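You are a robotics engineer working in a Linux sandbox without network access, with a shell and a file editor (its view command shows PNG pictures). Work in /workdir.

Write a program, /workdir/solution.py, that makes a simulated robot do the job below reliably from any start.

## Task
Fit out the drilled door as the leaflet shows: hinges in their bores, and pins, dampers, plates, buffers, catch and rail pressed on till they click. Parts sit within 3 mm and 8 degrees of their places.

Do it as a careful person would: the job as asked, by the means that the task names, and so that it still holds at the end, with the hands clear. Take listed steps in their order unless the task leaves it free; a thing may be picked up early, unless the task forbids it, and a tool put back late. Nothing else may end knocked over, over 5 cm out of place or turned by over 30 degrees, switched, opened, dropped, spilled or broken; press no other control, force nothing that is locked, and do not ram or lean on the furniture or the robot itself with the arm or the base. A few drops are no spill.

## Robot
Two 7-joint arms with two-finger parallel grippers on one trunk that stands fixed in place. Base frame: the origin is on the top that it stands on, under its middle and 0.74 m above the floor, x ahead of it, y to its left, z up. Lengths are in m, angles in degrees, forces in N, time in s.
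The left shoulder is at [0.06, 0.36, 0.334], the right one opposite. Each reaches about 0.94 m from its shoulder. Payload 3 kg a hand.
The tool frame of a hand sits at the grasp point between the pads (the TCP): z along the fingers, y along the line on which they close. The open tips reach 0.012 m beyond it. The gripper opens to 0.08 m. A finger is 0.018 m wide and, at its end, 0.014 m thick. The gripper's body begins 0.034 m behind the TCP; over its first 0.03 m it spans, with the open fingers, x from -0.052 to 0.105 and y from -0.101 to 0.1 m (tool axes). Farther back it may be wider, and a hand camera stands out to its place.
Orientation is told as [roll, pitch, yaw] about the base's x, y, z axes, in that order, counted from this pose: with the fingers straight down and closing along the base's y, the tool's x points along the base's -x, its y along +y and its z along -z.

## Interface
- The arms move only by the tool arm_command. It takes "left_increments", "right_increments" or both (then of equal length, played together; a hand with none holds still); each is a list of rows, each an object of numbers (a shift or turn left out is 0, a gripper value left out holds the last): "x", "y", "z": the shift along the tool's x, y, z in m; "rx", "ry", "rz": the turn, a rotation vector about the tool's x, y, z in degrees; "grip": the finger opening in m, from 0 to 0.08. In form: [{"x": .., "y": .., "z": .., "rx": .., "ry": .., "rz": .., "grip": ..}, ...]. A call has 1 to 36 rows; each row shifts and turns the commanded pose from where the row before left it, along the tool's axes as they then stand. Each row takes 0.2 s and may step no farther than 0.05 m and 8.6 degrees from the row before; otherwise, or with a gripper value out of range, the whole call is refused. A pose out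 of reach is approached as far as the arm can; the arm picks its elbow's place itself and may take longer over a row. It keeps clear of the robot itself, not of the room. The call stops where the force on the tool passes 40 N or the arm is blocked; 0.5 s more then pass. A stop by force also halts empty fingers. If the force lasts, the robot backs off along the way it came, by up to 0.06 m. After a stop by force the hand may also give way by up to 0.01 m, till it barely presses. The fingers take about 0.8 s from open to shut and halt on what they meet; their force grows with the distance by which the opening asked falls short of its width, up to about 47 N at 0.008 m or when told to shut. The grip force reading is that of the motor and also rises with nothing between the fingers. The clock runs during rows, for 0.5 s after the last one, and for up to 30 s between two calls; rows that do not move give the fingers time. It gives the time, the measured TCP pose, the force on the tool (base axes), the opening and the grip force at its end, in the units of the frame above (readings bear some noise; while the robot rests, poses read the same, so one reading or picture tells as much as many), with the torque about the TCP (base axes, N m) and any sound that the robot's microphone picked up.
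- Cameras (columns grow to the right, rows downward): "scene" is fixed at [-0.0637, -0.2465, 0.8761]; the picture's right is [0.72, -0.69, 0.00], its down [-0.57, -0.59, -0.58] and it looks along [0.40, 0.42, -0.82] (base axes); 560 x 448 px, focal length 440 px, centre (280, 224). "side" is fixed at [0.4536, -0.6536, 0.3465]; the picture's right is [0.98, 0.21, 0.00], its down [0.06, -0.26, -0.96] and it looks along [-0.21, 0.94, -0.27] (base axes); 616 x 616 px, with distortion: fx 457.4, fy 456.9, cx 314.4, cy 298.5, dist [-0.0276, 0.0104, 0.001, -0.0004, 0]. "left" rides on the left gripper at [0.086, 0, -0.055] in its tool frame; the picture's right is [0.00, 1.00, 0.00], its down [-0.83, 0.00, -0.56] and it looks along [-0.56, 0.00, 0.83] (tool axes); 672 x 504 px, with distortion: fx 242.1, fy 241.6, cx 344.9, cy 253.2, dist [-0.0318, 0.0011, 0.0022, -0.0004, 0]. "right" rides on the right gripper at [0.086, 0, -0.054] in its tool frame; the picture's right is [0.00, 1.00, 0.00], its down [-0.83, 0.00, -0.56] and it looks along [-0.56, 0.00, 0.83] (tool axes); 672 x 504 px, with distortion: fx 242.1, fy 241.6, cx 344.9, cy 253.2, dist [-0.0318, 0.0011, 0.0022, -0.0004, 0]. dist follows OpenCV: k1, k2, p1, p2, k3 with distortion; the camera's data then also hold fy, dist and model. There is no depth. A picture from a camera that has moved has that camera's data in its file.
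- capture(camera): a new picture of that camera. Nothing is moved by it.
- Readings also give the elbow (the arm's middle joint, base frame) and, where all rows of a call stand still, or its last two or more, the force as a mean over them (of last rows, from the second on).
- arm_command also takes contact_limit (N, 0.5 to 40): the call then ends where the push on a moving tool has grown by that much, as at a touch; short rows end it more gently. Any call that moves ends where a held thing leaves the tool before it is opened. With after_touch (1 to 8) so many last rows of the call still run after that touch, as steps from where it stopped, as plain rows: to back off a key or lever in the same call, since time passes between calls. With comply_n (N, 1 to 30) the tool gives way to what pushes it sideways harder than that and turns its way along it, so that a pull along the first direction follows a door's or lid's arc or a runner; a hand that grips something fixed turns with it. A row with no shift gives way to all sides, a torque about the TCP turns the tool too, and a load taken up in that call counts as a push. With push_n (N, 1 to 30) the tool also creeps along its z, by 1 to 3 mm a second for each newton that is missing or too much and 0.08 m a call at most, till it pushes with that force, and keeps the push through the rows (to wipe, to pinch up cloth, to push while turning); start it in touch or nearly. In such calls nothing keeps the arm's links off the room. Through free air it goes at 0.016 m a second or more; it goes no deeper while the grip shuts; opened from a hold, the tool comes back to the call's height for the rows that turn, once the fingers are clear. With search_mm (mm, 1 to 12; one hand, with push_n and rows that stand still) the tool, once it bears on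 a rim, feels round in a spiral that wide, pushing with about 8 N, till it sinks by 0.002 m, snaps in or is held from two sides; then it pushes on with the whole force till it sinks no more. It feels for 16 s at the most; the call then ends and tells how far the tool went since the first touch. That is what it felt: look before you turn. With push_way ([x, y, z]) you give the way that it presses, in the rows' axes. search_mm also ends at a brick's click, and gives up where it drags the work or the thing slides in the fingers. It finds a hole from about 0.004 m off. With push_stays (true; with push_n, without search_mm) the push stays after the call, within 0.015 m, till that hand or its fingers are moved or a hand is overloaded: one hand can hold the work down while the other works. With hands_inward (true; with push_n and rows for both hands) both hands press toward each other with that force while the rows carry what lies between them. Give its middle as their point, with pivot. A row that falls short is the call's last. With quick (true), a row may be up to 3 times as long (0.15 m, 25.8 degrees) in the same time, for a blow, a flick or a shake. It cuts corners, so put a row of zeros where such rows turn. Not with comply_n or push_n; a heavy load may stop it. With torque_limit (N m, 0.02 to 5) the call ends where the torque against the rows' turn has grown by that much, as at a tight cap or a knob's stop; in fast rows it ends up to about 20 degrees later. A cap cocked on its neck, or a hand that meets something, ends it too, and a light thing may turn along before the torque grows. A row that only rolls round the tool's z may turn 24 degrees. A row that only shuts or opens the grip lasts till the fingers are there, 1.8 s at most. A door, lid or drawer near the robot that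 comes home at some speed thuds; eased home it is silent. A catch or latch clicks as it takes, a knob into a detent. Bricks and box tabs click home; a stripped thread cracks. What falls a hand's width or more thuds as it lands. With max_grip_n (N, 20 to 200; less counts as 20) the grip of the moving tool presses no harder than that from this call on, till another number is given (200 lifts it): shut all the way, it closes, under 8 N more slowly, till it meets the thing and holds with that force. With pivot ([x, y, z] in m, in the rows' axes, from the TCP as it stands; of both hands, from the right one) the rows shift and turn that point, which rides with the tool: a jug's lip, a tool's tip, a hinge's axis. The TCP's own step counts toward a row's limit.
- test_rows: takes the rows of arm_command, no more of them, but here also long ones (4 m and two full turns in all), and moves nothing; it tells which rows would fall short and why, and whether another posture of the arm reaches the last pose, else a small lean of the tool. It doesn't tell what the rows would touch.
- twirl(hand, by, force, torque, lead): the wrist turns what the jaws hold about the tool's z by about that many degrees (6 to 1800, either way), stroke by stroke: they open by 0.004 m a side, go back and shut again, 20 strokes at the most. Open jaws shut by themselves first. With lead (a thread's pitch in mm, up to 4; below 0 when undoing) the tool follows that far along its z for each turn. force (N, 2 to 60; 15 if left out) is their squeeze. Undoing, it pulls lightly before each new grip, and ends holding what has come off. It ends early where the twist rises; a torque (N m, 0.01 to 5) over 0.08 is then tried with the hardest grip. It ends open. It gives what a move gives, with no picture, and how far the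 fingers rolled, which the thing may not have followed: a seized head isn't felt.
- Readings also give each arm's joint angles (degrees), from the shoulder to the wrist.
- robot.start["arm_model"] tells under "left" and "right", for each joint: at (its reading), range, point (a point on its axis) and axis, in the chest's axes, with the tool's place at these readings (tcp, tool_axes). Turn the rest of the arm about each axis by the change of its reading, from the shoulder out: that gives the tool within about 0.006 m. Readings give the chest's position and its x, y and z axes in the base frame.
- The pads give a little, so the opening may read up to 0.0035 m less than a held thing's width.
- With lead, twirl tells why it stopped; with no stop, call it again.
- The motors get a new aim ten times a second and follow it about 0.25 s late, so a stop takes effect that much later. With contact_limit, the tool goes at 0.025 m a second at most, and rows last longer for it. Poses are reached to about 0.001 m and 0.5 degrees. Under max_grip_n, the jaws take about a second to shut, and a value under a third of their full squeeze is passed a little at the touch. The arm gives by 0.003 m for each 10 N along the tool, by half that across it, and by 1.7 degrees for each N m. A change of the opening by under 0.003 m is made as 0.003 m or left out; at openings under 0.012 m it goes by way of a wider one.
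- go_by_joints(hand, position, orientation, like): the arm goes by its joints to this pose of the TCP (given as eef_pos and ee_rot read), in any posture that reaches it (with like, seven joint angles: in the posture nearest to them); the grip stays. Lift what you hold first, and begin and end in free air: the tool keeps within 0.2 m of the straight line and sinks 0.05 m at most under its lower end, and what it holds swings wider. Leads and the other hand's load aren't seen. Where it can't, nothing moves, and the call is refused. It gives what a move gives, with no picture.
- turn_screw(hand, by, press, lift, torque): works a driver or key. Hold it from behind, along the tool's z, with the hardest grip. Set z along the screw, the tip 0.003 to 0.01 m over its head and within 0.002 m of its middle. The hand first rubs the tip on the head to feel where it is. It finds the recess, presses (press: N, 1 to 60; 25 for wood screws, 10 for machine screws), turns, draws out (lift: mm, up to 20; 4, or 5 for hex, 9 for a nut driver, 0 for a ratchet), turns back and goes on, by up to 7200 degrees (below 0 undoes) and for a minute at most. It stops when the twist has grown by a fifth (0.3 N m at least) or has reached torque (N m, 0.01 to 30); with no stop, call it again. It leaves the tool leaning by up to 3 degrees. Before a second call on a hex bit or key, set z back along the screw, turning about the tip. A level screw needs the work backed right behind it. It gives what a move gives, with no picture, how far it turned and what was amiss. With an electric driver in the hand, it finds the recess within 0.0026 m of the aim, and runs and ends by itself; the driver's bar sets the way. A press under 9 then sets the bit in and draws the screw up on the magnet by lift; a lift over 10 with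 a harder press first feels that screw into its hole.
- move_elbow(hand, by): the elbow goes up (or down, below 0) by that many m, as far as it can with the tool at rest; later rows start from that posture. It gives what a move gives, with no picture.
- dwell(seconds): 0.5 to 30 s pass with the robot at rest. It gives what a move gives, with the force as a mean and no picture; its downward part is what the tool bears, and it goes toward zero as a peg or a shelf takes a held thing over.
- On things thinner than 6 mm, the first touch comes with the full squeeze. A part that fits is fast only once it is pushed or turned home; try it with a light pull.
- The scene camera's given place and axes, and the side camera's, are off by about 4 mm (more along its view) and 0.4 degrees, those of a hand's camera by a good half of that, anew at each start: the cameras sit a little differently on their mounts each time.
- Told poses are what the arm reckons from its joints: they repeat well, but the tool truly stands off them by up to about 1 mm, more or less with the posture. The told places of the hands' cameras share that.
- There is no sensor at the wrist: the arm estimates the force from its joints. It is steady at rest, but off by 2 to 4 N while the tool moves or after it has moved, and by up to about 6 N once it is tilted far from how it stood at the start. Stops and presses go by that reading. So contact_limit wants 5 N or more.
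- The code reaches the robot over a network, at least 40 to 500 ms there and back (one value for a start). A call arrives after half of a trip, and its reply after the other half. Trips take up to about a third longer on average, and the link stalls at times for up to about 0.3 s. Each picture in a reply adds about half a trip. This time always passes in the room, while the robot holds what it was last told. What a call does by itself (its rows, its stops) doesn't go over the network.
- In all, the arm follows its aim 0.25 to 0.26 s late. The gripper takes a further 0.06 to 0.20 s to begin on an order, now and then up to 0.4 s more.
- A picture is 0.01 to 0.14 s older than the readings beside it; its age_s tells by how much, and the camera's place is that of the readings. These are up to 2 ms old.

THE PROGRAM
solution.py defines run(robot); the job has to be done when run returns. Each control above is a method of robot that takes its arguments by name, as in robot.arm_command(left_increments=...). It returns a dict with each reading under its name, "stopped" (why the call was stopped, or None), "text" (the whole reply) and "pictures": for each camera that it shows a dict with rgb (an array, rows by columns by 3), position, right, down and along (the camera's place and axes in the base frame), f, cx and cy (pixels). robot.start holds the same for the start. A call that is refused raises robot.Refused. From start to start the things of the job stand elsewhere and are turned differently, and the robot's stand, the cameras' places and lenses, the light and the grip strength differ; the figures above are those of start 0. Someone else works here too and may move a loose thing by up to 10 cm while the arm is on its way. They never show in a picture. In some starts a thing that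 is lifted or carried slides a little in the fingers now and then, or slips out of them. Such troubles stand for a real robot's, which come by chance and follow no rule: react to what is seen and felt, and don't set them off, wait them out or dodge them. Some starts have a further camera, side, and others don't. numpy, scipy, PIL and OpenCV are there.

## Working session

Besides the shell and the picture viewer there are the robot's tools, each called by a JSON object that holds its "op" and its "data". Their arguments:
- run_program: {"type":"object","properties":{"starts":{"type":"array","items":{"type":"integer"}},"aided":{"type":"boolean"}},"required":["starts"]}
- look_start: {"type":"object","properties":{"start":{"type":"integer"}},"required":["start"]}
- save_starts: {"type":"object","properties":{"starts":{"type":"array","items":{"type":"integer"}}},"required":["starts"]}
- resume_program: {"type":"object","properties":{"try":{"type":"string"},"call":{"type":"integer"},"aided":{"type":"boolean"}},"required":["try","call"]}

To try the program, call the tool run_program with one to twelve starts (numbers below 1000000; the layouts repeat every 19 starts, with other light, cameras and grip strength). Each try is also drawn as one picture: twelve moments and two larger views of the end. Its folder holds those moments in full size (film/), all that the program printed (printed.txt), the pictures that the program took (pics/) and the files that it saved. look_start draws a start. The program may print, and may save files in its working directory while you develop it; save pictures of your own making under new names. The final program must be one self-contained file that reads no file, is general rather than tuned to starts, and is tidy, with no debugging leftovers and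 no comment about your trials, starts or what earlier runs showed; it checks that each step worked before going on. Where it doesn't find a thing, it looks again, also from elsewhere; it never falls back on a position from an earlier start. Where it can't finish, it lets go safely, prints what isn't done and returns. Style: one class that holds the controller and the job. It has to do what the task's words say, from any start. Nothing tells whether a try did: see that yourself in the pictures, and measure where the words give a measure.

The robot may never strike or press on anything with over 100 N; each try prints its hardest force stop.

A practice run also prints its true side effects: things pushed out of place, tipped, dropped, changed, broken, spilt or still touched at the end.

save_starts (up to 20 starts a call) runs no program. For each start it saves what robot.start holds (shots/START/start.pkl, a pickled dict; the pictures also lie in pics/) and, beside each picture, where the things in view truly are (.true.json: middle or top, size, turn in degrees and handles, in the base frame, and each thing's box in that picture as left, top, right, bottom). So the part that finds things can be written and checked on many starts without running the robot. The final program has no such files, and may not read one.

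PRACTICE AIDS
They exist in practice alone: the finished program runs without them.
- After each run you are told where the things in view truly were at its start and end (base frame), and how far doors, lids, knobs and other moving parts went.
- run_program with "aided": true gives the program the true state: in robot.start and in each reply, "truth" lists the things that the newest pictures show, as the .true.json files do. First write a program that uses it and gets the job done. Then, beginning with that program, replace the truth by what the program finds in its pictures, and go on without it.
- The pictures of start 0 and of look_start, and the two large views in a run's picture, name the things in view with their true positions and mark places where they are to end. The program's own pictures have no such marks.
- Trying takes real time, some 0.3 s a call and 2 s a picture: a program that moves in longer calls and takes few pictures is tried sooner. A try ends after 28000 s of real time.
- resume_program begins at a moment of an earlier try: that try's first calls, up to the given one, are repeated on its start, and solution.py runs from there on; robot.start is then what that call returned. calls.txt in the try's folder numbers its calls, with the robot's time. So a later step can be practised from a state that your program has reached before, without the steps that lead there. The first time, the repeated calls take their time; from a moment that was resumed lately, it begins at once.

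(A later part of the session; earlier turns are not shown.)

```bash
cd /workdir; sed -n 441,880p dev/src/d_ctl.py
```

```text
    def fitting_costs(self, arm, part, seat):
        """How hard it is to fit the part with each of its grasps."""
        form = part.shape
        cost, fitting = np.full(len(form.grasps), np.inf), form.grasps["use"] == FITTING
        cost[fitting] = self.ways(arm, self.target(seat) @ form.symmetry, form.grasps[fitting], part,
                                  form.travel + HOVER).cost
        return cost

    def meeting(self, giver, part, grasp, onward):
        """How to pass a part held by this grasp to the other hand, given the onward costs of that hand's grasps."""
        form, taker, draw = part.shape, self.other(giver), self.random.integers
        choices = np.repeat(np.argsort(onward)[:80], len(form.symmetry))
        choices = self.random.permutation(choices[np.isfinite(onward[choices])])[:500]
        takes = form.grasps[choices]
        takes["pose"] = form.symmetry[draw(len(form.symmetry), size=len(takes))] @ takes["pose"]
        hands = hands_of(takes, 4)
        giving = place(grasp["pose"], hand_solids(grasp["width"]))
        leaving = place(grasp["pose"] @ shift([0 * Z, -15 * Z]), hand_solids(grasp["width"] + SPREAD)).reshape(-1, 4, 4)
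        gap = np.minimum(clearance(place(takes["pose"] @ at(z=-15), hands), giving, 8.0),
                         clearance(place(takes["pose"], hands), [*giving, *leaving], 8.0))
        cost = onward[choices] + crowding(gap, 1.2, 2)
        if not np.isfinite(cost).any():
            return Record(cost=np.inf)
        k = self.random.choice(np.argsort(cost)[:min(25, np.isfinite(cost).sum())], 4000)
        spots = self.random.uniform([230, -120, 110], [400, 120, 220], (4000, 3))
        poses = shift(spots) @ turn(Rotation.random(4000, self.random).as_rotvec(degrees=True))
        gives, gets = poses @ grasp["pose"], poses @ takes["pose"][k]
        cost = (cost[k] + (tilt(gives) / 70) ** 2 + (tilt(gets) / 70) ** 2 + spots[:, 2] / 200
                + giver.side * (gives[:, 1, 2] - gets[:, 1, 2]) + 1.5)
        i = np.argsort(cost)[:400]
        (give_joints, give_strain), (get_joints, get_strain) = (
            best_postures(arm, tools[i], arm.joints, pull=0) for arm, tools in ((giver, gives), (taker, gets)))
        cost, plans = cost[i] + give_strain + get_strain, [Record(cost=np.inf)]
        for j in np.argsort(cost)[:min(40, np.isfinite(cost).sum())]:
            limbs = [np.concatenate(arm_solids(arm, joints[j])[:2]) for arm, joints in ((giver, give_joints), (taker, get_joints))]
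            palms = [place(tools[i[j]], PALM) for tools in (gives, gets)]
            gap = min(clearance(limbs[0], [*limbs[1], *palms[1]], 60.0), clearance(limbs[1], palms[0], 60.0),
                      clearance(np.concatenate([limbs[0][3:], limbs[1][3:], *palms]), self.scenery(part), 60.0),
                      clearance(np.concatenate(palms), self.unknown, 60.0) + 25)
            plans.append(Record(cost=cost[j] + crowding(gap, 20, 15), pose=poses[i[j]], grasp=takes[k[i[j]]],
                                give_joints=give_joints[j], get_joints=get_joints[j]))
        return min(plans, key=lambda plan: plan.cost)

    def drags(self, part):
        """Plans to draw a part under the fingertips to where there is more room round it."""
        edges, solids = put(part.pose, part.shape.edges[:, :3]), place(part.pose, part.shape.solids)
        top = edges[edges[:, 2] > edges[:, 2].max() - 1].mean(0)
        yaw, pitch, roll, x, y = self.random.uniform(-1, 1, (5, 8000)) * np.c_[[180, 25, 12, 6, 9]]
        tools = shift(top + Z) @ turn(Z, yaw) @ DOWN @ turn(Y, pitch) @ turn(X, roll) @ shift(np.c_[x, y, 0 * x - 12])
        tips = listed(inv(part.pose) @ tools, 0, 0, (x / 6) ** 2 + (y / 9) ** 2)
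        hands = place(tools, hand_solids(0))
        tips = tips[np.argsort(tips["cost"] + crowding(clearance(hands, self.scenery(part), 7.0), 0.4, 2))[:200]]
        pulls = put(turn(Z, np.arange(0, 360, 10)), np.outer([25, 45, 70], X)).reshape(-1, 3)
        trails = place(shift(np.linspace(pulls / 5, pulls, 6, axis=1) + 3 * Z), solids)
        below = floor(top[None], self.supports())
        free = (clearance(trails, self.scenery(part)).min(1) > 0) & (floor(top + pulls, self.supports()) == below)
        leeway = (clearance(trails[:, -1], self.fixed[1:], 120.0) / 3 - norm(pulls, axis=1) / 20
                  + clearance(trails[:, -1], [s for s in self.scenery(part) if s[2, 3] + s[3, 2] > below + 1], 25.0))
        plans = []
        for arm in self.arms:
            start = self.ways(arm, part.pose[None], tips, part, 30)
            for rank, i in enumerate(np.argsort(-leeway - 1000 * free)[:min(5, free.sum())]):
                cost = np.max([start.cost] + [self.ways(arm, shift([pulls[i] * share]) @ part.pose, tips, part, 30).cost
                                              for share in (0.5, 1)], 0)
                j = cost.argmin()
                plans.append(Record(cost=cost[j] + 22 + rank / 2 - 3 * part.tries, arm=arm, grasp=tips[j], use=DRAGGING,
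                                    joints=start.joints[j], pull=pulls[i]))
        return plans

    def plan(self, part, seat):
        """Which arm takes a loose part and how: to fit it, to pass it on, or to bring it into the open."""
        form, plans = part.shape, []
        onward = {arm.name: self.fitting_costs(arm, part, seat) for arm in self.arms}

        def picks(arm, poses, grasps):
            ways = self.ways(arm, poses, grasps, part, 60)
            grasps = grasps.copy()
            grasps["pose"] = inv(part.pose) @ ways.poses @ grasps["pose"]
            return ways.cost, grasps, ways.joints

        def consider(i, use, rest):
            plans.append(Record(cost=cost[i] + rest, arm=arm, grasp=grasps[i], use=use, joints=joints[i]))

        for arm in self.arms:
            cost, grasps, joints = picks(arm, part.pose @ form.symmetry, form.grasps)
            direct = (cost + onward[arm.name]).argmin()
            consider(direct, FITTING, onward[arm.name][direct])
            consider(cost.argmin(), MOVING, 17 + 10 * part.moves)
            left, theirs = cost.copy(), onward[self.other(arm).name]
            left[grasps["use"] == FITTING] += 2
            for _ in range(8):
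                i = left.argmin()
                if left[i] + theirs.min() + 5 < min(plan.cost for plan in plans):
                    consider(i, PASSING, 2 + self.meeting(arm, part, grasps[i], theirs).cost)
                left += 2 * (norm(form.grasps["pose"] - form.grasps["pose"][i], axis=(1, 2)) < 8)
                left[i] = np.inf
        if min(plan.cost for plan in plans) > 20:
            tight = tight_grasps(form, part.pose, self.scenery(part), self.random)
            for arm in self.arms if len(tight) else ():
                cost, grasps, joints = picks(arm, part.pose[None], tight)
                consider(cost.argmin(), MOVING, 18 + 10 * part.moves)
        if min(plan.cost for plan in plans) > 28 - 3 * part.tries:
            plans += self.drags(part)
        self.log("plans", form.name, [(p.arm.name[0], "MPFD"[p.use], round(float(p.cost), 1)) for p in plans if p.cost < 99])
        best = min(plans, key=lambda plan: plan.cost)
        if not np.isfinite(best.cost):
            raise Setback("no way to take the %s" % form.name)
        return best

    # ------------------------------------------------------------ handling

    def held(self, arm):
        """The grasp by which the arm holds its load now."""
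        grasp = np.array([arm.grasp])
        grasp["pose"] = inv(arm.load.pose) @ arm.pose
        return grasp

    def approach(self, arm, part, grasp, joints):
        """Brings the open fingers to a part, after a last look at it; gives by what pose they miss it."""
        hold = grasp["pose"]
        self.grip(arm, grasp["opening"])
        self.go_to(arm, part.pose @ hold @ at(z=-STAND_OFF), joints)
        before = centre(part)
        view = without(self.capture(arm), self.things(part), self.scenery())
        seen = self.refit(part, [view], (0.5, 0.5, 0.3, 0.3, 0.3, 1), (3, 2, 1.5, 1, 0.8))
        if not seen or norm(centre(part) - before) > 2.5:
            raise Setback("the %s has been moved" % part.shape.name)
        self.steer(arm, part.pose @ hold @ at(z=-14))
        self.glide(arm, part.pose @ hold @ at(z=0 if grasp["width"] else 5), step=2, contact_limit=6)
        self.log("reached", (inv(part.pose @ hold) @ arm.pose)[:3, 3], turn_vector(inv(part.pose @ hold) @ arm.pose))
        return inv(part.pose @ hold) @ arm.pose

    def take(self, arm, part, grasp, joints):
        """Closes the fingers on a part."""
        miss = self.approach(arm, part, grasp, joints)
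        if norm(miss[:3, 3]) < 3.5:
            self.grip(arm, 0)
        error = arm.opening - grasp["width"] + 0.5
        if error > 2 or error < (0.4 * -grasp["width"] - 2 if grasp["use"] == MOVING else -2):
            self.withdraw(arm, grasp["opening"])
            raise Setback("the fingers do not close on the %s" % part.shape.name)
        part.pose = arm.pose @ inv(grasp["pose"] @ shift(miss[:3, 3] * [1, 0, 1]) @ turn(turn_vector(miss) * Y))
        arm.load, arm.grasp = part, grasp

    def withdraw(self, arm, opening=None):
        """Lets go and backs off."""
        arm.load = None
        self.grip(arm, opening or arm.opening + SPREAD + 0.5)
        self.glide(arm, arm.pose @ at(z=-STAND_OFF), step=12)

    def drag(self, arm, part, plan):
        """Draws a part along under the shut fingertips."""
        self.approach(arm, part, plan.grasp, plan.joints)
        self.glide(arm, shift(plan.pull - 1.5 * Z) @ arm.pose, step=4, contact_limit=15)
        self.glide(arm, arm.pose @ at(z=-STAND_OFF), step=8)
        part.pose = shift(plan.pull / 2) @ part.pose
        self.lose(part)

    def choose(self, form):
        """The most promising loose part of a kind: well seen, not hemmed in, or in the way on the door."""
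        loose = [part for part in self.parts if part.shape is form and not part.seat]

        def promise(part):
            near = [norm(centre(one) - centre(part)) for one in loose]
            doubts = sum(norm((centre(part) - spot)[:2]) < 15 for spot in self.doubts)
            on_door = (abs(put(inv(self.door.pose), centre(part)))[:2] < [110, 180]).all()
            return min(part.rating / form.radius, 3) - part.tries - doubts - np.exp(-np.divide(near, 25)).sum() + 2 * on_door

        return max(loose, key=promise, default=None)

    def fetch(self, seat):
        """Picks up a part for the seat."""
        part = self.choose(seat.shape)
        if not part or part.tries > 3:
            self.survey_table()
            raise Setback("no %s within reach" % seat.shape.name)
        try:
            self.inspect(self.handiest(centre(part)), part)
            self.compare(part)
            if part.shape is not seat.shape:
                raise Setback("that is no %s" % seat.shape.name)
            plan = self.plan(part, seat)
            self.park(self.other(plan.arm))
            if plan.use == DRAGGING:
                return self.drag(plan.arm, part, plan)
            self.take(plan.arm, part, plan.grasp, plan.joints)
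        except Setback:
            part.tries += 1
            raise
        part.next = plan.use
        self.glide(plan.arm, at(z=30) @ plan.arm.pose, step=5)

    def sight_load(self, arm):
        """Finds how the load sits between the pads, by the camera of the other hand."""
        part, viewer = arm.load, self.other(arm)
        self.spread(viewer)
        views = self.close_views(viewer, part, 2)
        pivot = shift(centre(part))
        poses = pivot @ turn(arm.pose[:3, 1], np.arange(-24, 25, 6)) @ inv(pivot) @ part.pose
        shifts = grid(9, 9, 1.5).reshape(-1, 3) @ arm.pose[:3, [0, 2, 1]].T
        scores = sweep(part.shape, poses, shifts, views, self.scenery(part), 1.5)
        i, j = np.unravel_index(scores.argmax(), scores.shape)
        fits = [fit(part.shape, pose, views, self.scenery(part), (2, 2, 2, 1.5, 2.5, 1.5), axes=arm.pose)[0]
                for pose in (part.pose, shift(shifts[j]) @ poses[i])]
        ratings = [rating(part.shape, pose, views, self.scenery(part)) for pose in fits]
        best = int(ratings[1] > ratings[0] + 4)
        self.log("sighted", ratings, shifts[j], i - 4, (fits[best] - part.pose)[:3, 3], turn_vector(fits[best] @ inv(part.pose)))
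        if ratings[best] < 0.4 * part.shape.radius:
            raise Setback("the %s is not seen between the fingers" % part.shape.name)
        part.pose = fits[best]

    def hand_over(self, giver, seat):
        """Passes the load to the other hand."""
        part, taker = giver.load, self.other(giver)
        onward = self.fitting_costs(taker, part, seat)
        plan = self.meeting(giver, part, self.held(giver)[0], onward)
        if not np.isfinite(plan.cost):
            raise Setback("the hands cannot meet")
        self.park(taker)
        self.go_to(giver, plan.pose @ inv(part.pose) @ giver.pose, plan.give_joints)
        self.sight_load(giver)
        hand = place(part.pose @ plan.grasp["pose"], hand_solids(plan.grasp["opening"]))
        if clearance(hand, place(giver.pose, hand_solids(giver.opening))) < 0:
            raise Setback("the %s has slid in the fingers" % part.shape.name)
        self.take(taker, part, plan.grasp, plan.get_joints)
        part.next = FITTING
        self.withdraw(giver)

    def put_down(self, arm):
        """Lays the load on a free place of the door, where both hands can get at it."""
        part, form = arm.load, arm.load.shape
        self.park(self.other(arm))
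        spots = put(self.door.pose, [[x, y, 0] for x in (25, -55) for y in (0, 30, -30, 110, -110)])
        free = clearance(place(shift(spots), [cylinder(form.radius, 1, 30)]), self.scenery(part, self.door, self.board), 40.0)
        spot = spots[(free - np.arange(len(spots)) + self.random.uniform(0, 5 * (part.moves + self.snags), len(spots))).argmax()]
        rests = [poses for poses in resting_poses(form, spot, self.supports()) if poses[0, 2, 3] > spot[2] - 1]
        way = self.ways(arm, at(z=1.5) @ combine(np.concatenate(rests), form.symmetry), self.held(arm), part, 40, -1.5)
        if not np.isfinite(way.cost[0]):
            raise Setback("no place to lay the %s" % form.name)
        goal = way.poses[0] @ inv(part.pose) @ arm.pose
        self.go_to(arm, at(z=14) @ goal, way.joints[0])
        self.glide(arm, at(z=-6) @ goal, step=1, contact_limit=5)
        part.moves, part.tries = part.moves + 1, 0
        self.withdraw(arm)

    # ------------------------------------------------------------ fitting

    def push(self, arm, force):
        """Pushes straight down till a click is heard or the tool sinks no more."""
        clicks = self.clicks
        for _ in range(5):
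            before = arm.pose[2, 3]
            self.command(arm, [{}] * 8, push_n=force, push_way=(-arm.pose[2, :3]).tolist())
            if self.clicks > clicks or before - arm.pose[2, 3] < 1:
                return

    def sight_door(self, arm):
        """Corrects the door's pose for this posture of the arm; gives the view."""
        view = self.capture(arm)
        if not self.refit(self.door, [view], (3, 3, 1, 0.02, 0.02, 1)):
            self.door_in_doubt = True
            raise Setback("the door has been moved")
        return view

    def hold_over(self, arm, seat):
        """Brings the load precisely over its seat."""
        part, form = arm.load, seat.shape
        self.park(self.other(arm))
        way = self.ways(arm, self.target(seat) @ form.symmetry, self.held(arm), part, form.travel + HOVER, -1)
        if not np.isfinite(way.cost[0]):
            part.next = PASSING
            raise Setback("the %s cannot be fitted as it is held" % form.name)
        turned = inv(self.target(seat)) @ way.poses[0]

        def above(height):
            return at(z=form.travel + height) @ self.target(seat) @ turned @ inv(part.pose) @ arm.pose

        self.go_to(arm, above(HOVER), way.joints[0])
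        before = put(part.pose, form.edges[:, :3])
        seen = self.refit(part, [self.sight_door(arm)], (0.5, 0.2, 0.5, 0.5, 2, 0.5), axes=arm.pose)
        if not seen or self.snags % 2 or norm(put(part.pose, form.edges[:, :3]) - before, axis=1).max() > 3:
            self.sight_load(arm)
            self.park(self.other(arm))
            if not np.isfinite(self.ways(arm, self.target(seat) @ turned[None], self.held(arm), part, HOVER, -2).cost[0]):
                raise Setback("the %s has slid in the fingers" % form.name)
        self.compare(part)
        self.steer(arm, above(5))

    def insert(self, arm, seat):
        """Sets the load on its seat, pushes it in and lets go."""
        part, form = arm.load, seat.shape
        self.hold_over(arm, seat)
        clicks = self.clicks

        def height():
            return (part.pose - self.target(seat))[2, 3]

        def outside():
            return height() > form.travel - 3.5 and self.clicks == clicks

        self.glide(arm, shift((self.target(seat) - part.pose)[:3, 3] - 2 * Z) @ arm.pose, step=2, contact_limit=8)
        self.log("height", height(), "of", form.travel)
        if outside() and form.shaft:
            self.push(arm, 14)
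        if outside():
            self.command(arm, [{}] * 3, push_n=12, search_mm=4, push_way=(-arm.pose[2, :3]).tolist())
            self.log("searched", height(), (part.pose - self.target(seat))[:2, 3])
        if not outside() and self.clicks == clicks and (form is not HINGE or height() > 1.5):
            self.push(arm, 12 if form is HINGE else 26)
        self.log("pushed", height(), (part.pose - self.target(seat))[:2, 3], self.clicks - clicks)
        if height() > (2.5 if form is HINGE else form.travel - 5) and self.clicks == clicks:
            self.lift(arm, form.travel + HOVER - height())
            self.door_in_doubt = True
            raise Setback("the %s does not go in" % form.name)
        self.withdraw(arm)
        part.seat, seat.part, part.pose = seat, part, self.target(seat)
        seat.done = form is HINGE or self.clicks > clicks
        self.sight_door(arm)
        self.compare(part)
        self.log("SEATED", form.name, seat.done)

    def press(self, seat):
        """Presses a part that sits on its seat with the fingertips till it clicks."""
        part, form = seat.part, seat.shape
        ways = [self.ways(arm, part.pose @ form.symmetry, form.presses, part, 30, pull=0.015) for arm in self.arms]
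        arm, way = min(zip(self.arms, ways), key=lambda pair: pair[1].cost.min())
        i, clicks = way.cost.argmin(), self.clicks
        if not np.isfinite(way.cost[i]):
            raise Setback("no way to press the %s" % form.name)
        relative = inv(part.pose) @ way.poses[i] @ form.presses["pose"][i]
        self.park(self.other(arm))
        self.grip(arm, form.presses["opening"][i])
        self.go_near(arm, at(z=max(form.travel, 20) + 5) @ part.pose @ relative, way.joints[i])
        self.sight_door(arm)
        home = part.pose @ relative
        self.steer(arm, at(z=max(form.travel, 12) + 2) @ home)
        missing = self.glide(arm, at(z=-6) @ home, step=2, contact_limit=7) and self.clicks == clicks
        for force in 18, 30:
            if not missing and self.clicks == clicks:
                self.push(arm, force)
        if not missing and self.clicks == clicks:
            self.glide(arm, at(z=-8) @ arm.pose, step=1)
        height = (arm.pose - home)[2, 3]
        self.lift(arm, max(form.travel, 30))
        self.log("PRESSED", form.name, height, self.clicks - clicks, missing)
        seat.done = self.clicks > clicks or not missing and height < 0.8
        if missing:
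            self.lose(part)
        if not seat.done:
            raise Setback("the %s does not click" % form.name)

    # ------------------------------------------------------------ the job

    def holder(self):
        return next((arm for arm in self.arms if arm.load), None)

    def advance(self, seat):
        """Does the next thing that brings a part home to the seat."""
        arm = self.holder()
        if self.door_in_doubt:
            self.find_door(arm or self.handiest(centre(self.door)))
        elif self.mislaid and not arm:
            self.look_round()
        else:
            if seat.part:
                self.press(seat)
            elif not arm:
                self.fetch(seat)
            elif arm.load.next == FITTING:
                self.insert(arm, seat)
            elif arm.load.next == PASSING:
                self.hand_over(arm, seat)
            else:
                self.put_down(arm)
            self.snags = 0

    def fill(self, seat):
        """Works on a seat till its part is home, and changes the approach when setbacks recur."""
        for _ in range(40):
            try:
                self.advance(seat)
            except Setback as reason:
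                self.snags += 1
                self.log("SETBACK", reason)
                if self.snags > 14:
                    raise
                if self.holder() and self.snags % 4 == 0:
                    part = self.holder().load
                    part.next = PASSING if part.next == MOVING else MOVING
            self.checkpoint()
            if seat.done:
                return
        raise Setback("the %s cannot be brought home" % seat.shape.name)

    def persist(self, action, *arguments):
        for tries_left in 2, 1, 0:
            try:
                return action(*arguments)
            except Setback:
                if not tries_left:
                    raise

    def let_go(self, arm):
        """Lays down what the hand still holds, or at least lowers it till it bears."""
        try:
            self.persist(self.put_down, arm)
        except Setback:
            if arm.load:
                self.glide(arm, at(z=-min(arm.pose[2, 3], 170)) @ arm.pose, step=5, contact_limit=6)
                self.withdraw(arm)

    def run(self):
        try:
            self.persist(self.find_workplace)
            for arm in self.arms:
                self.persist(self.calibrate, arm)
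            self.persist(self.survey_table)
            self.checkpoint()
            for seat in self.seats:
                self.fill(seat)
        except (Setback, self.robot.Refused) as reason:
            print("Stopped:", reason)
        self.finish()

    def finish(self):
        for action, arm in product((self.let_go, self.park), self.arms):
            try:
                if arm.load or action == self.park:
                    self.persist(action, arm)
            except (Setback, self.robot.Refused) as reason:
                print("While clearing the hands:", reason)
        missing = [seat.shape.name for seat in self.seats if not seat.done]
        print("Not fitted: " + ", ".join(missing) if missing else "The door is fitted out.")


def run(robot):
    DoorFitter(robot).run()
```

```bash
cd /workdir; cat dev/job.py dev/dv.py dev/devkit.py dev/lg.sh dev/vt2.py dev/ih.py; ls runs/014_start4 | head -20; ls runs/014_start4 | wc -l
```

```text
from dv import *
import traceback
def main(robot,ck=None,order=None,pre=None):
    try:
        if not ck: return Dev(Spy(robot)).run()
        c=Dev.resume(Spy(robot),'/workdir/runs/'+ck); c.note(robot.start)
        if pre: pre(c)
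        try:
            for i in order or range(14):
                if not c.seats[i].done: c.fill(c.seats[i])
        except Setback as e: print('Stopped',e)
        c.finish()
    except Exception: traceback.print_exc(file=sys.stdout)
"""dev subclass: logging and recording"""
from devkit import *
from d_ctl import *
import inspect as insp
NAMES={'cup hinge':HINGE,'hinge damper':DAMPER,'cross plate':PLATE,'locking pin':PIN,'door buffer':BUFFER,'catch button':CATCH,'glove rail':RAIL}
SH={f.name:f for f in SMALL_PARTS+(RAIL,BOARD,DOOR,LEAFLET)}
class Dev(DoorFitter):
    k=0; save=True
    def log(s,*a,dump=None):
        s.robot.log('   ',*[round(float(x),2) if isinstance(x,np.floating) else x for x in a])
        if dump and s.save: pickle.dump(dump,open('d%03d.pkl'%s.k,'wb'))
    def capture(s,arm):
        r=s.robot.capture(camera=arm.name); s.k+=1
        own=s.body(arm); own=own[norm(own[:,:3,3]-put(arm.pose,CAMERA[:3,3]),axis=1)>50]
        scr=np.concatenate([own,s.body(s.other(arm))])
        tag='/'.join(f.function for f in insp.stack(0)[5:0:-1] if f.function not in('run','<listcomp>','observe','<module>','_run_code','_run_module_as_main','fill','advance'))
        pic=dict(r['pictures'][arm.name])
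        if s.save:
            pickle.dump(dict(pic=pic,screens=scr,arm=arm.name,tag=tag,T=arm.pose,q=arm.joints,opening=arm.opening,truth=r.get('truth'),corr=arm.correction,
             things=[(t.shape.name,t.pose) for t in s.things()],load=arm.load and (arm.load.shape.name,arm.load.pose)),open('v%03d.pkl'%s.k,'wb'))
        s.robot.log('    view',s.k,tag)
        return make_view(pic,arm.correction,scr)
    def compare(s,part):
        T=[t for t in s.robot.truth or () if NAMES.get(t['name']) is part.shape]
        if T:
            t=min(T,key=lambda t:norm(np.array(t['centre'])*1000-centre(part)))
            s.log('TRUTH',part.shape.name,np.array(t['centre'])*1000,'yaw',t['yaw'],'tilt',t['tilt'],'mine-true',centre(part)-np.array(t['centre'])*1000,'my tilt %.0f yaw %.0f'%(180-tilt(part.pose),np.degrees(np.arctan2(part.pose[1,0],part.pose[0,0]))-90))

    def checkpoint(s):
        if not s.save: return
        d={k:v for k,v in vars(s).items() if k!='robot'}
        with open('ck%04d.pkl'%s.robot.n,'wb') as f: P(f).dump(d)
        s.robot.log('    CHECKPOINT',s.robot.n)
    @classmethod
    def resume(cls,robot,path):
        s=cls.__new__(cls); s.__dict__.update(U(open(path,'rb')).load()); s.robot=robot; robot.n=int(path[-8:-4]); return s
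class P(pickle.Pickler):
    def persistent_id(s,o): return o.name if isinstance(o,Record) and hasattr(o,'edges') else None
class U(pickle.Unpickler):
    def persistent_load(s,n): return SH[n]
"""dev only: logging robot proxy"""
import sys,time,pickle,json,os; sys.path.insert(0,'/workdir/dev/src')
import numpy as np
np.set_printoptions(precision=1,suppress=True,linewidth=200)
class Spy:
    def __init__(s,robot):
        s._r=robot; s.start=robot.start; s.Refused=robot.Refused; s.f=open('log.txt','w'); s.t0=time.time(); s.n=0; s.npic=0; s.truth=robot.start.get('truth'); s.last=robot.start
    def log(s,*a):
        print(*[round(x,2) if isinstance(x,float) else x for x in a],file=s.f,flush=True)
    def __getattr__(s,name):
        fn=getattr(s._r,name)
        def call(**kw):
            s.n+=1
            try: r=fn(**kw)
            except s.Refused as e:
                s.n-=1; s.log('#-',name,'REFUSED',e,{k:(np.round(v,3).tolist() if isinstance(v,list) and not isinstance(v[0],dict) else v) for k,v in kw.items()}); raise
            if 'truth' in r: s.truth=r['truth']
            if name=='capture':
                s.npic+=1; return r
            if name=='test_rows':
                s.log('#%d'%s.n,name,r['text']); return r
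            s.last=r
            h=kw.get('hand') or ('right' if 'right_increments' in kw else 'left')
            rows=kw.get(h+'_increments',[])
            d=np.array([sum(w.get(k,0) for w in rows)*1000 for k in 'xyz'])
            opt={k:(np.round(v,2).tolist() if k=='push_way' else v) for k,v in kw.items() if k not in ('hand','position','orientation','like',h+'_increments')}
            extra=[l for l in r['text'].split('\n') if not l.startswith(('left_','right_','chest','time','left j','right j'))]
            extra=' | '.join(extra).replace("the force on the tool changed by as much as was asked; the commanded pose now lies on the row's line, as far along as the tool got",'TOUCH')
            p=np.array(r[h+'_eef_pos'])*1000
            if name=='go_by_joints': what='J err %s dq %.0f'%(p-np.array(kw['position'])*1000,abs(np.array(kw['like'])-r[h+'_joint angles']).max())
            else: what='%s x%d %s %s'%(d,len(rows),[round(w['grip']*1000,1) for w in rows if 'grip' in w][:1] or '',opt or '')
            s.log('#%d t%.0f w%.0f'%(s.n,r['time'],time.time()-s.t0),h[0].upper(),what,'->',p,np.round(r[h+'_ee_rot'],1),'F',np.array(r[h+'_contact_force']),'gap %.1f'%(r[h+'_finger_gap']*1000),'q',np.round(r[h+'_joint angles']).astype(int).tolist(),extra)
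            return r
        return call
#!/bin/bash
# lg.sh run [from call] [to call]: compact log
awk -v a=${2:-0} -v b=${3:-99999} '/^#[0-9]/{n=substr($1,2)+0} n>=a&&n<=b' /workdir/runs/$1*/log.txt | sed -e "s,stops so far[^|]*,," -e 's/ q \[[^]]*\]//' -e 's/np.float64//g' -e 's/  */ /g' -e 's/\[ /[/g' -e 's/head pan, tilt: \[[^]]*\]//' -e 's/stopped in row/row/' -e 's/ w[0-9]* / /' -e "s/'contact_limit'/cl/" | cut -c1-${W:-190}
from dv import *
from vt import overlay,zoom,rect,grid as mont,desc,solids_of
from lay import layout
import glob
def load(run,sel=None):
    R=glob.glob(f'/workdir/runs/{run}*')[0]; D=[]
    for f in sorted(glob.glob(R+'/v*.pkl')):
        n=int(f.split('/v')[-1][:-4])
        if isinstance(sel,(list,range,tuple)) and n not in sel: continue
        d=pickle.load(open(f,'rb')); d['n']=n
        if callable(sel) and not sel(d): continue
        D.append(d)
    return D
def view(d):
    v=make_view(d['pic'],d['corr'],d['screens']); v.n=d['n']; return v
def things(d): return [Record(shape=SH[n],pose=p) for n,p in d['things']]
def nominal(n):
    T=layout(n%19); y0=[t for t in T if t['name']=='glove rail'][0]['centre'][1]*1000+315
    lf=[t for t in T if t['name']=='door leaflet'][0]
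    return y0,[Record(shape=BOARD,pose=at(310,y0,9)),Record(shape=DOOR,pose=at(290,y0,27)),Record(shape=LEAFLET,pose=at(lf['centre'][0]*1000,lf['centre'][1]*1000)@turn(Z,lf['yaw']+90)@at(-100)),Record(shape=RAIL,pose=at(310,y0-315,14)@turn(Z,90))]
from vt2 import *
ims=[]
for run in sys.argv[1:]:
  for d in load(run,lambda d:d['load'] and 'insert' in d['tag']):
    v=view(d); f=SH[d['load'][0]]; T=d['load'][1]
    im=zoom(v,put(T,f.middle),40,4,[(f,T)]); 
    cv2.putText(im,'%s %d'%(run[:3],d['n']),(3,14),0,.5,(0,255,255)); ims.append(im)
mont(ims,4)
calls.txt
ck0076.pkl
ck0093.pkl
ck0104.pkl
ck0124.pkl
ck0134.pkl
ck0160.pkl
ck0175.pkl
ck0195.pkl
ck0207.pkl
ck0224.pkl
ck0237.pkl
ck0254.pkl
ck0266.pkl
ck0285.pkl
ck0305.pkl
ck0311.pkl
ck0319.pkl
ck0320.pkl
ck0337.pkl
331
```

```bash
cd /workdir; awk '/^#[0-9]/{n=$1;t=$2} /SETBACK|SEATED|PRESSED|pushed|searched|REFUSED/{print n,t,substr($0,1,200)}' runs/014_start4/log.txt | head -120
```

```text
#101 t256     pushed 0.08 [1.  0.3] 0
#103 t258     SEATED hinge True
#131 t307     pushed -0.0 [0.6 0.2] 0
#133 t310     SEATED hinge True
#285 t670     SETBACK the fingers do not close on the pin
#310 t715     SETBACK the door has been moved
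#320 t734 #- go_by_joints REFUSED it found no way there; nothing moved {'hand': 'left', 'position': [0.378, 0.179, 0.14], 'orientation': [-15.027, 0.265, -115.655], 'like': [-68.574, 17.541, 94.599, 151.082, -2
#320 t734 #- go_by_joints REFUSED it found no way there; nothing moved {'hand': 'left', 'position': [0.416, 0.241, 0.14], 'orientation': [-12.905, -4.435, -147.906], 'like': [-78.053, 13.941, 95.232, 150.747, -
#320 t734     SETBACK no free way for the left arm
#334 t762     pushed -1.15 [ 0.2 -0.5] 1
#336 t766     SEATED pin True
#357 t815     SETBACK the pin has been moved
#452 t1004     pushed 4.92 [2.  1.9] 0
#454 t1007     SEATED pin False
#465 t1023     PRESSED pin 4.7 0 False
#465 t1023     SETBACK the pin does not click
#476 t1040     PRESSED pin 4.42 0 False
#476 t1040     SETBACK the pin does not click
#484 t1053     PRESSED pin 0.67 1 False
#569 t1221     pushed -0.23 [0.7 0.9] 1
#571 t1225     SEATED pin True
#711 t1525     SETBACK no free way for the left arm
#718 t1543     SETBACK the door has been moved
#738 t1576     pushed -1.05 [0.4 0.8] 1
#740 t1579     SEATED pin True
#773 t1642     pushed 0.46 [0.5 0.3] 1
#775 t1646     SEATED damper True
#802 t1699     pushed 1.84 [ 0.4 -0. ] 0
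#804 t1702     SEATED damper False
#814 t1722     PRESSED damper 1.08 1 False
#871 t1832     searched 0.04 [-1.   0.4]
#872 t1835     pushed -0.34 [0.8 0.7] 0
#874 t1838     SEATED plate False
#886 t1858     PRESSED plate 0.55 0 False
#942 t1964     pushed 0.09 [1.3 0. ] 0
#944 t1968     SEATED plate False
#955 t1988     PRESSED plate 0.58 0 False
#1040 t2150     pushed 0.29 [0.4 0.2] 1
#1042 t2154     SEATED buffer True
#1121 t2307 #- go_by_joints REFUSED it found no way there; nothing moved {'hand': 'right', 'position': [0.202, -0.084, 0.114], 'orientation': [-0.034, 0.05, 75.306], 'like': [-53.532, 31.453, 99.505, 167.107, -61
#1121 t2307 #- go_by_joints REFUSED it found no way there; nothing moved {'hand': 'right', 'position': [0.202, -0.084, 0.114], 'orientation': [-0.034, 0.05, 75.306], 'like': [-53.532, 31.453, 99.505, 167.107, -61
#1121 t2307     SETBACK no free way for the right arm
#1121 t2307 #- go_by_joints REFUSED it found no way there; nothing moved {'hand': 'right', 'position': [0.209, -0.092, 0.114], 'orientation': [0.039, 0.045, 150.306], 'like': [-57.311, 29.755, 101.534, 167.962, -
#1121 t2307 #- go_by_joints REFUSED it found no way there; nothing moved {'hand': 'right', 'position': [0.209, -0.092, 0.114], 'orientation': [0.039, 0.045, 150.306], 'like': [-57.311, 29.755, 101.534, 167.962, -
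#1121 t2307     SETBACK no free way for the right arm
#1121 t2307 #- go_by_joints REFUSED it found no way there; nothing moved {'hand': 'right', 'position': [0.209, -0.092, 0.114], 'orientation': [0.039, 0.045, 150.306], 'like': [-57.311, 29.755, 101.534, 167.962, -
#1121 t2307 #- go_by_joints REFUSED it found no way there; nothing moved {'hand': 'right', 'position': [0.209, -0.092, 0.114], 'orientation': [0.039, 0.045, 150.306], 'like': [-57.311, 29.755, 101.534, 167.962, -
#1121 t2307     SETBACK no free way for the right arm
#1121 t2307 #- go_by_joints REFUSED it found no way there; nothing moved {'hand': 'right', 'position': [0.216, -0.09, 0.114], 'orientation': [-0.045, 0.039, 60.306], 'like': [-55.939, 31.009, 99.395, 166.883, -61
#1121 t2307 #- go_by_joints REFUSED it found no way there; nothing moved {'hand': 'right', 'position': [0.216, -0.09, 0.114], 'orientation': [-0.045, 0.039, 60.306], 'like': [-55.939, 31.009, 99.395, 166.883, -61
#1121 t2307     SETBACK no free way for the right arm
#1158 t2378     pushed -2.57 [-0.8 -0.4] 0
#1160 t2382     SEATED buffer False
#1170 t2396     PRESSED buffer 0.44 1 False
#1190 t2438     SETBACK the catch has been moved
#1219 t2499     SETBACK the catch has been moved
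#1244 t2551     SETBACK the catch has been moved
#1259 t2583 #- go_by_joints REFUSED it found no way there; nothing moved {'hand': 'right', 'position': [0.23, -0.315, 0.104], 'orientation': [0.0, -0.001, -150.054], 'like': [-82.603, 12.755, 112.041, 168.567, 14
#1259 t2583 #- go_by_joints REFUSED it found no way there; nothing moved {'hand': 'right', 'position': [0.23, -0.315, 0.104], 'orientation': [0.0, -0.001, -150.054], 'like': [-82.603, 12.755, 112.041, 168.567, 14
#1259 t2583     SETBACK no free way for the right arm
#1306 t2689     SETBACK no catch within reach
#1333 t2762     SETBACK no free way for the right arm
#1333 t2762     SETBACK no free way for the right arm
#1333 t2762     SETBACK no free way for the right arm
#1333 t2762     SETBACK no free way for the right arm
#1333 t2762     SETBACK no free way for the right arm
#1333 t2762     SETBACK no free way for the right arm
#1333 t2762     SETBACK no free way for the right arm
#1333 t2762     SETBACK no free way for the right arm
#1333 t2762     SETBACK the hands cannot meet
#1333 t2762     SETBACK the hands cannot meet
#1333 t2762     SETBACK the hands cannot meet
#1333 t2762     SETBACK the hands cannot meet
#1333 t2762     SETBACK no free way for the right arm
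#1333 t2762     SETBACK no free way for the right arm
#1333 t2762     SETBACK no free way for the right arm
```

```bash
cd /workdir; W=260 dev/lg.sh 014_start4 815 890 | grep -v "J err" | head -90
```

```text
#815 t1724 L [0 0 0] x1 [80.0] -> [388.4 -60.1 119.3] [0.1 -0.1 179.6] F [0.4 0.1 -0.8] gap 79.5 
 view 164 fetch/inspect/close_views
 view 165 fetch/inspect/close_views
 view 166 fetch/inspect/close_views
 inspect plate [(112, 'plate', (-1.0)), (106, 'plate', (1.0)), (57, 'damper', (-1.0)), (39, 'plate', (1.0))] [251.6 318.3 21.2]
 TRUTH plate [251. 319. 21.] yaw -18.0 tilt 0 mine-true [0.6 -0.7 0.2] my tilt 180 yaw -18
 plans plate [('l', 'M', 20.5), ('l', 'P', 15.2), ('l', 'P', 14.8), ('l', 'P', 17.7), ('l', 'P', 15.3), ('l', 'P', 14.2), ('l', 'P', 15.7), ('r', 'M', 20.6), ('r', 'P', 14.9), ('r', 'P', 14.7), ('r', 'P', 15.7)]
#824 t1747 L [0 0 0] x1 [27.5] -> [294.6 275.4 129.2] [-17.5 -24.5 -135.3] F [-1.5 0.5 2. ] gap 27.8 
#830 t1760 L [9.9 5.9 51.7] x4 -> [267.9 312.9 57.1] [-0.2 -30.3 162.2] F [-1.7 0.9 0.5] gap 27.8 
 view 167 fetch/take/approach
 refit plate [0.3 0.4 -0.3] [-0. -0.1 0.3] 86.46 221.24
#832 t1762 L [0.4 -0.6 21.7] x2 -> [258.1 315.9 39. ] [-0.1 -29.8 162.2] F [-1. -0.4 0.9] gap 27.8 
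#833 t1763 L [0.2 -0.8 0.9] x1 -> [258.2 316.9 37.6] [-0.1 -29.7 162.2] F [-1.6 -0.6 0.2] gap 27.8 
#834 t1765 L [-0.4 0.2 13.5] x7 {cl: 6} -> [251.2 319.7 26.3] [0.5 -30.3 161.9] F [-0.4 -0.6 1.7] gap 27.8 
 reached [-0.6 -0.7 -0. ] [-0.3 -0.4 0.3]
#835 t1767 L [0 0 0] x1 [0.0] -> [251.2 319.8 26.3] [0.5 -30.3 161.9] F [0.1 -0.2 2. ] gap 20.7 
#836 t1769 L [-15.1 0.2 -25.9] x7 -> [251. 320.3 55.7] [0.5 -30.4 162. ] F [-1.7 0.4 0. ] gap 20.7 
 CHECKPOINT 836
#837 t1771 L [-2.8 0. -60.7] x4 -> [278.5 311.3 111.2] [0.5 -30.4 161.9] F [-0.9 0.1 -1. ] gap 20.7 
#843 t1783 R [0 0 0] x1 [80.0] -> [335.2 -635.8 381.9] [0. 0. -45.] F [-1.2 0.4 -0.1] gap 79.9 
 view 168 hand_over/sight_load/close_views
 view 169 hand_over/sight_load/close_views
 sighted [(68.27369311401429), (68.82290512775491)] [-0.2 -1.5 -0.2] 0 [0. -2. -0.7] [-0.7 1.1 0.7]
#849 t1792 R [0 0 0] x1 [28.5] -> [345.2 -11.9 310. ] [0.6 -17.9 -31.2] F [-1.6 0.6 1.2] gap 28.5 
 view 170 hand_over/take/approach
 refit plate [0.9 0.4 -0.5] [0. 0.1 -1.3] 113.03 270.97
#854 t1800 R [0.3 -0.2 22.1] x2 -> [352.7 -13.4 222.1] [-61.2 28.4 -176.3] F [-5.2 1.6 -2.1] gap 28.5 
#855 t1801 R [-0.9 -0.6 -0.4] x1 -> [351.1 -13.1 222.4] [-61.2 28.4 -176.8] F [-5. 1.4 -2.6] gap 28.5 
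#856 t1802 R [0.3 0.5 -0.3] x1 -> [351.1 -14.2 222.4] [-61.7 28.6 -177.1] F [-5.1 1.7 -2.8] gap 28.5 
#857 t1805 R [0.2 0.1 14.7] x8 {cl: 6} -> [353.5 -0.7 216.3] [-61.9 28.3 -176.8] F [-4. -0.7 -1.8] gap 28.5 
 reached [-0.4 -0.3 0.3] [0.3 0. 0.1]
#858 t1806 R [0 0 0] x1 [0.0] -> [353.7 -0.8 216.1] [-61.9 28.3 -176.3] F [-3.5 -0.6 -1.8] gap 21.5 
#859 t1807 L [0 0 0] x1 [28.2] -> [367.7 17.5 214.7] [-74.5 52.8 6.4] F [1.3 -1.7 4.7] gap 28.5 
#860 t1809 L [0. 0. -35.] x3 -> [371.2 52. 219.9] [-74.5 52.9 6.5] F [1. -3.6 5.4] gap 28.5 
 CHECKPOINT 860
 view 171 insert/hold_over/sight_door
 refit door [-2. -1.3 0.3] [-0. -0. 0.2] 591.1 973.73
 refit plate [-0.9 -0.5 -0.6] [0.2 0.8 0.1] 116.89 312.41
 TRUTH plate [392. 149. 110.] yaw 90.0 tilt 179 mine-true [-0.9 -0.3 0.1] my tilt 1 yaw -91
#868 t1826 R [0.1 -0.4 8.6] x1 -> [382.3 150.2 118.6] [0.4 -14.1 179.8] F [-1.5 1.2 0. ] gap 21.5 
#869 t1827 R [-0.1 0.5 0.3] x1 -> [382. 149.8 118.1] [0.4 -14.1 179.8] F [-2. 0.8 -0.2] gap 21.5 
#870 t1829 R [8. -0.1 31.8] x17 {cl: 8} -> [381.4 150.2 111.5] [0.3 -14.2 179.9] F [-2.1 -0.1 1.1] gap 21.5 | row 6 (right hand): TOUCH
 height 24.14 of 26
#871 t1832 R [0 0 0] x3 {'push_n': 12, 'search_mm': 4, 'push_way': [0.25, -0.01, 0.97]} -> [381.1 150. 87.4] [0.1 -14.2 179.7] F [-1. 0.8 0.1] gap 21.5 the right tool went since the first touch: [-0.0005, -0.0005, -0.024] | | row 3 (right hand): it sank and be
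 searched 0.04 [-1. 0.4]
#872 t1835 R [0 0 0] x8 {'push_n': 26, 'push_way': [0.25, -0.0, 0.97]} -> [382.8 150.2 87. ] [0. -14. 179.8] F [-4.8 -6.7 24. ] gap 21.5 
 pushed -0.34 [0.8 0.7] 0
#873 t1837 R [0 0 0] x1 [29.0] -> [382.8 150.2 87. ] [-0.1 -14. 179.8] F [0.1 0.7 0.7] gap 29.2 
#874 t1838 R [-0. -0. -35.] x3 -> [390.4 149.8 109.6] [0.4 -14.2 179.7] F [-3. 0.1 0. ] gap 29.2 
 view 172 insert/sight_door
 refit door [-0.3 -0. 0.1] [-0. 0. 0.2] 719.2 1012.5
 TRUTH plate [390. 150. 71.] yaw 90.0 tilt 179 mine-true [-1.5 -0.6 -0. ] my tilt 0 yaw -90
 SEATED plate False
 CHECKPOINT 875
#876 t1840 R [0 0 0] x1 [18.5] -> [390.3 149.8 109.4] [0.4 -14.2 179.7] F [-3.2 0.3 -0.2] gap 18.1 
#877 t1842 R [-5.9 0.5 -15.8] x3 -> [386.7 149.7 126.9] [-0.2 -0.2 -179.9] F [-1.2 -1. -0.8] gap 18.1 
 view 173 press/sight_door
 refit door [-0.2 -0.2 0.2] [-0. 0. 0.1] 873.24 1109.78
#879 t1844 R [0.1 0.4 3.7] x1 -> [387.1 148.7 122.5] [0. 0.2 -179.9] F [-1.7 -1.3 0. ] gap 18.1 
#880 t1845 R [-0.3 -0.6 -0.7] x1 -> [386. 149.6 122.9] [0.4 0. -179.9] F [-1.2 -0.8 0. ] gap 18.1 
#881 t1846 R [0.8 0.3 -0.3] x1 -> [387.2 149.2 124.1] [-0.1 0.2 -179.9] F [-0.9 -0.8 -1. ] gap 18.1 
#882 t1850 R [-0.5 -0.1 34.9] x18 {cl: 7} -> [387.4 149.3 95.7] [0. 0.2 -179.9] F [-1.5 0.1 0.7] gap 18.5 | row 17 (right hand): TOUCH
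#883 t1853 R [0 0 0] x8 {'push_n': 18, 'push_way': [-0.0, -0.0, 1.0]} -> [387.8 149.8 95.4] [-0.2 0.1 -179.9] F [-4.6 -3.9 16.8] gap 18.5 
#884 t1855 R [0 0 0] x8 {'push_n': 30, 'push_way': [-0.0, 0.0, 1.0]} -> [388.4 150.1 95.3] [-0.2 0.1 -179.9] F [-5.7 -9.3 29.7] gap 18.5 
#885 t1857 R [-0. 0. 8.] x9 -> [388.7 150.5 95.7] [0. 0.1 -179.9] F [-2.6 0.5 4.1] gap 18.5 | row 5 (right hand): the force on the tool passed its limit at 42 N (the readings are from after the stop); the commanded pose is now the measured one
#886 t1858 R [0.1 -0. -30. ] x3 -> [388.4 150.4 124.6] [0. 0.2 -179.9] F [-1.1 -0.9 0.2] gap 18.1 
 PRESSED plate 0.55 0 False
 CHECKPOINT 886
```

```bash
cd /workdir; cat dev/vt.py; cat dev/lay.py; cat runs/014_start4/printed.txt | tail -30; ls runs/014_start4 | grep -v -E '^(ck|v[0-9])'
```

```text
from devkit import *
from d_ctl import *
import glob
def load(run):
    D=[pickle.load(open(f,'rb')) for f in sorted(glob.glob(glob.glob(f'/workdir/runs/{run}*')[0]+'/v*.pkl'))]
    for d in D: d['v']=make_view(d['pic'],np.eye(4),d['screens']); d['v'].arm=d['arm']
    return D
def overlay(v,things,screens=(),S=1):
    im=cv2.resize(v.rgb[...,::-1].astype('u1'),None,fx=S,fy=S,interpolation=cv2.INTER_CUBIC)
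    for f,p in things:
        _,px,_,L=outline(f,p[None],v,screens)
        for u in (px[L>0]+.5)*S-.5: cv2.circle(im,(int(u[0]*8),int(u[1]*8)),6,(0,0,255),-1,cv2.LINE_AA,3)
    return im
def zoom(v,c,half=45,S=4,things=(),screens=(),gam=.75):
    o=v.pose[:3,3]; a=c-o; dist=norm(a); a=a/dist
    r=unit(np.cross(a,Z)); d=np.cross(a,r)
    g=np.arange(-half,half,1/S); A,B=np.meshgrid(g,g)
    im=cv2.remap(np.ascontiguousarray(v.rgb[...,::-1]),project(v,c+A[...,None]*r+B[...,None]*d).astype('f4'),None,cv2.INTER_CUBIC)
    im=np.clip(255*(np.maximum(im,0)/255.)**gam,0,255).astype('u1')
    for f,p in things:
        P,_,_,L=outline(f,p[None],v,screens); P=P[L>0]-o; P=P*dist/(P@a)[:,None]
        for x,y in zip((P@r+half)*S,(P@d+half)*S): cv2.circle(im,(int(x*8),int(y*8)),7,(0,0,255),-1,cv2.LINE_AA,3)
    return im
def rect(v,T,x0,x1,y0,y1,S,grid=20):
    A,B=np.meshgrid(np.arange(x1,x0,-1/S),np.arange(y1,y0,-1/S),indexing='ij')
    im=cv2.remap(np.ascontiguousarray(v.rgb[...,::-1]),project(v,put(T,np.stack([A,B,0*A],-1))).astype('f4'),None,cv2.INTER_CUBIC).clip(0,255).astype('u1')
    if grid:
      for x in range(int(x0),int(x1),grid): cv2.line(im,(0,int((x1-x)*S)),(12,int((x1-x)*S)),(0,0,255)); cv2.putText(im,str(x),(14,int((x1-x)*S)+4),0,.35,(0,0,255))
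      for y in range(int(y0),int(y1),grid): cv2.line(im,(int((y1-y)*S),0),(int((y1-y)*S),12),(0,0,255)); cv2.putText(im,str(y),(int((y1-y)*S)-14,24),0,.35,(0,0,255))
    return im
def grid(ims,n,name='a'):
    h=max(i.shape[0] for i in ims); w=max(i.shape[1] for i in ims)
    ims=[np.pad(i,((0,h-i.shape[0]),(0,w-i.shape[1]),(0,0))) for i in ims]
    while len(ims)%n: ims.append(ims[0]*0)
    cv2.imwrite(f'/workdir/pics/{name}.png',np.vstack([np.hstack(ims[i:i+n]) for i in range(0,len(ims),n)]))
def show(T): return np.r_[T[:3,3],turn_vector(T)].round(2).tolist()
def calib(D,y0,tags=('first','cal'),verbose=False):
    for h in ('left','right'):
        V=[d['v'] for d in D if d['arm']==h and d['tag'] in tags]
        T,m,vis=fit(DOOR,at(290,y0,27),V,(),(20,20,1,.2,.2,5),(6,5,4,3,2,1.5,1,1,.8,.8),calibrate=True)
        C=inv(V[0].told)@V[0].pose
        if verbose: print(h,len(V),show(T),m/vis,show(C))
        for d in D:
            if d['arm']==h: d['v'].pose=d['v'].told@C
NAMES={'cup hinge':HINGE,'hinge damper':DAMPER,'cross plate':PLATE,'locking pin':PIN,'door buffer':BUFFER,'catch button':CATCH,'glove rail':RAIL}
def world(D):
    T=D[0]['truth']; y0=[t for t in T if t['name']=='glove rail'][0]['centre'][1]*1000+315
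    lf=[t for t in T if t['name']=='door leaflet'][0]
    return y0,[Record(shape=BOARD,pose=at(310,y0,9)),Record(shape=DOOR,pose=at(290,y0,27)),Record(shape=RAIL,pose=at(310,y0-315,14)@turn(Z,90)),Record(shape=LEAFLET,pose=at(lf['centre'][0]*1000,lf['centre'][1]*1000)@turn(Z,lf['yaw']+90)@at(-100))]
def solids_of(th): return np.concatenate([[TABLE]]+[place(t.pose,t.shape.solids) for t in th])
def desc(form,T):
    z=T[:3,2]; return '%s %s tilt %.0f yaw %.0f'%(form.name,put(T,form.middle),np.degrees(np.arccos(z[2])),np.degrees(np.arctan2(T[1,0],T[0,0]))-90 if z[2]>.7 else np.degrees(np.arctan2(z[1],z[0])))
import json,glob,numpy as np
def layout(s):
    best={}
    L=[]
    for f in glob.glob(f'/workdir/shots/{s}/pics/*.true.json'):
        for t in json.load(open(f))['things']:
            if not any(t['name']==u['name'] and np.allclose(t['centre'],u['centre'],atol=.002) for u in L): L.append(t)
    return L
if __name__=='__main__':
  for s in range(19):
    L=layout(s); y0=[t for t in L if t['name']=='glove rail'][0]['centre'][1]*1000+315
    print('==',s,'y0',y0)
    for n in ('cup hinge','hinge damper','cross plate','locking pin','door buffer','catch button','door leaflet'):
        print('   ',n[:12].ljust(12),' | '.join('%4d %4d %2d y%4d t%3d'%(*np.round(np.array(t['centre'])*1000),t['yaw'],t['tilt']) for t in L if t['name']==n))
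Stopped: no free way for the right arm
Not fitted: catch, rail
calls.txt
film
film.png
log.txt
pics
printed.txt
solution.py
```

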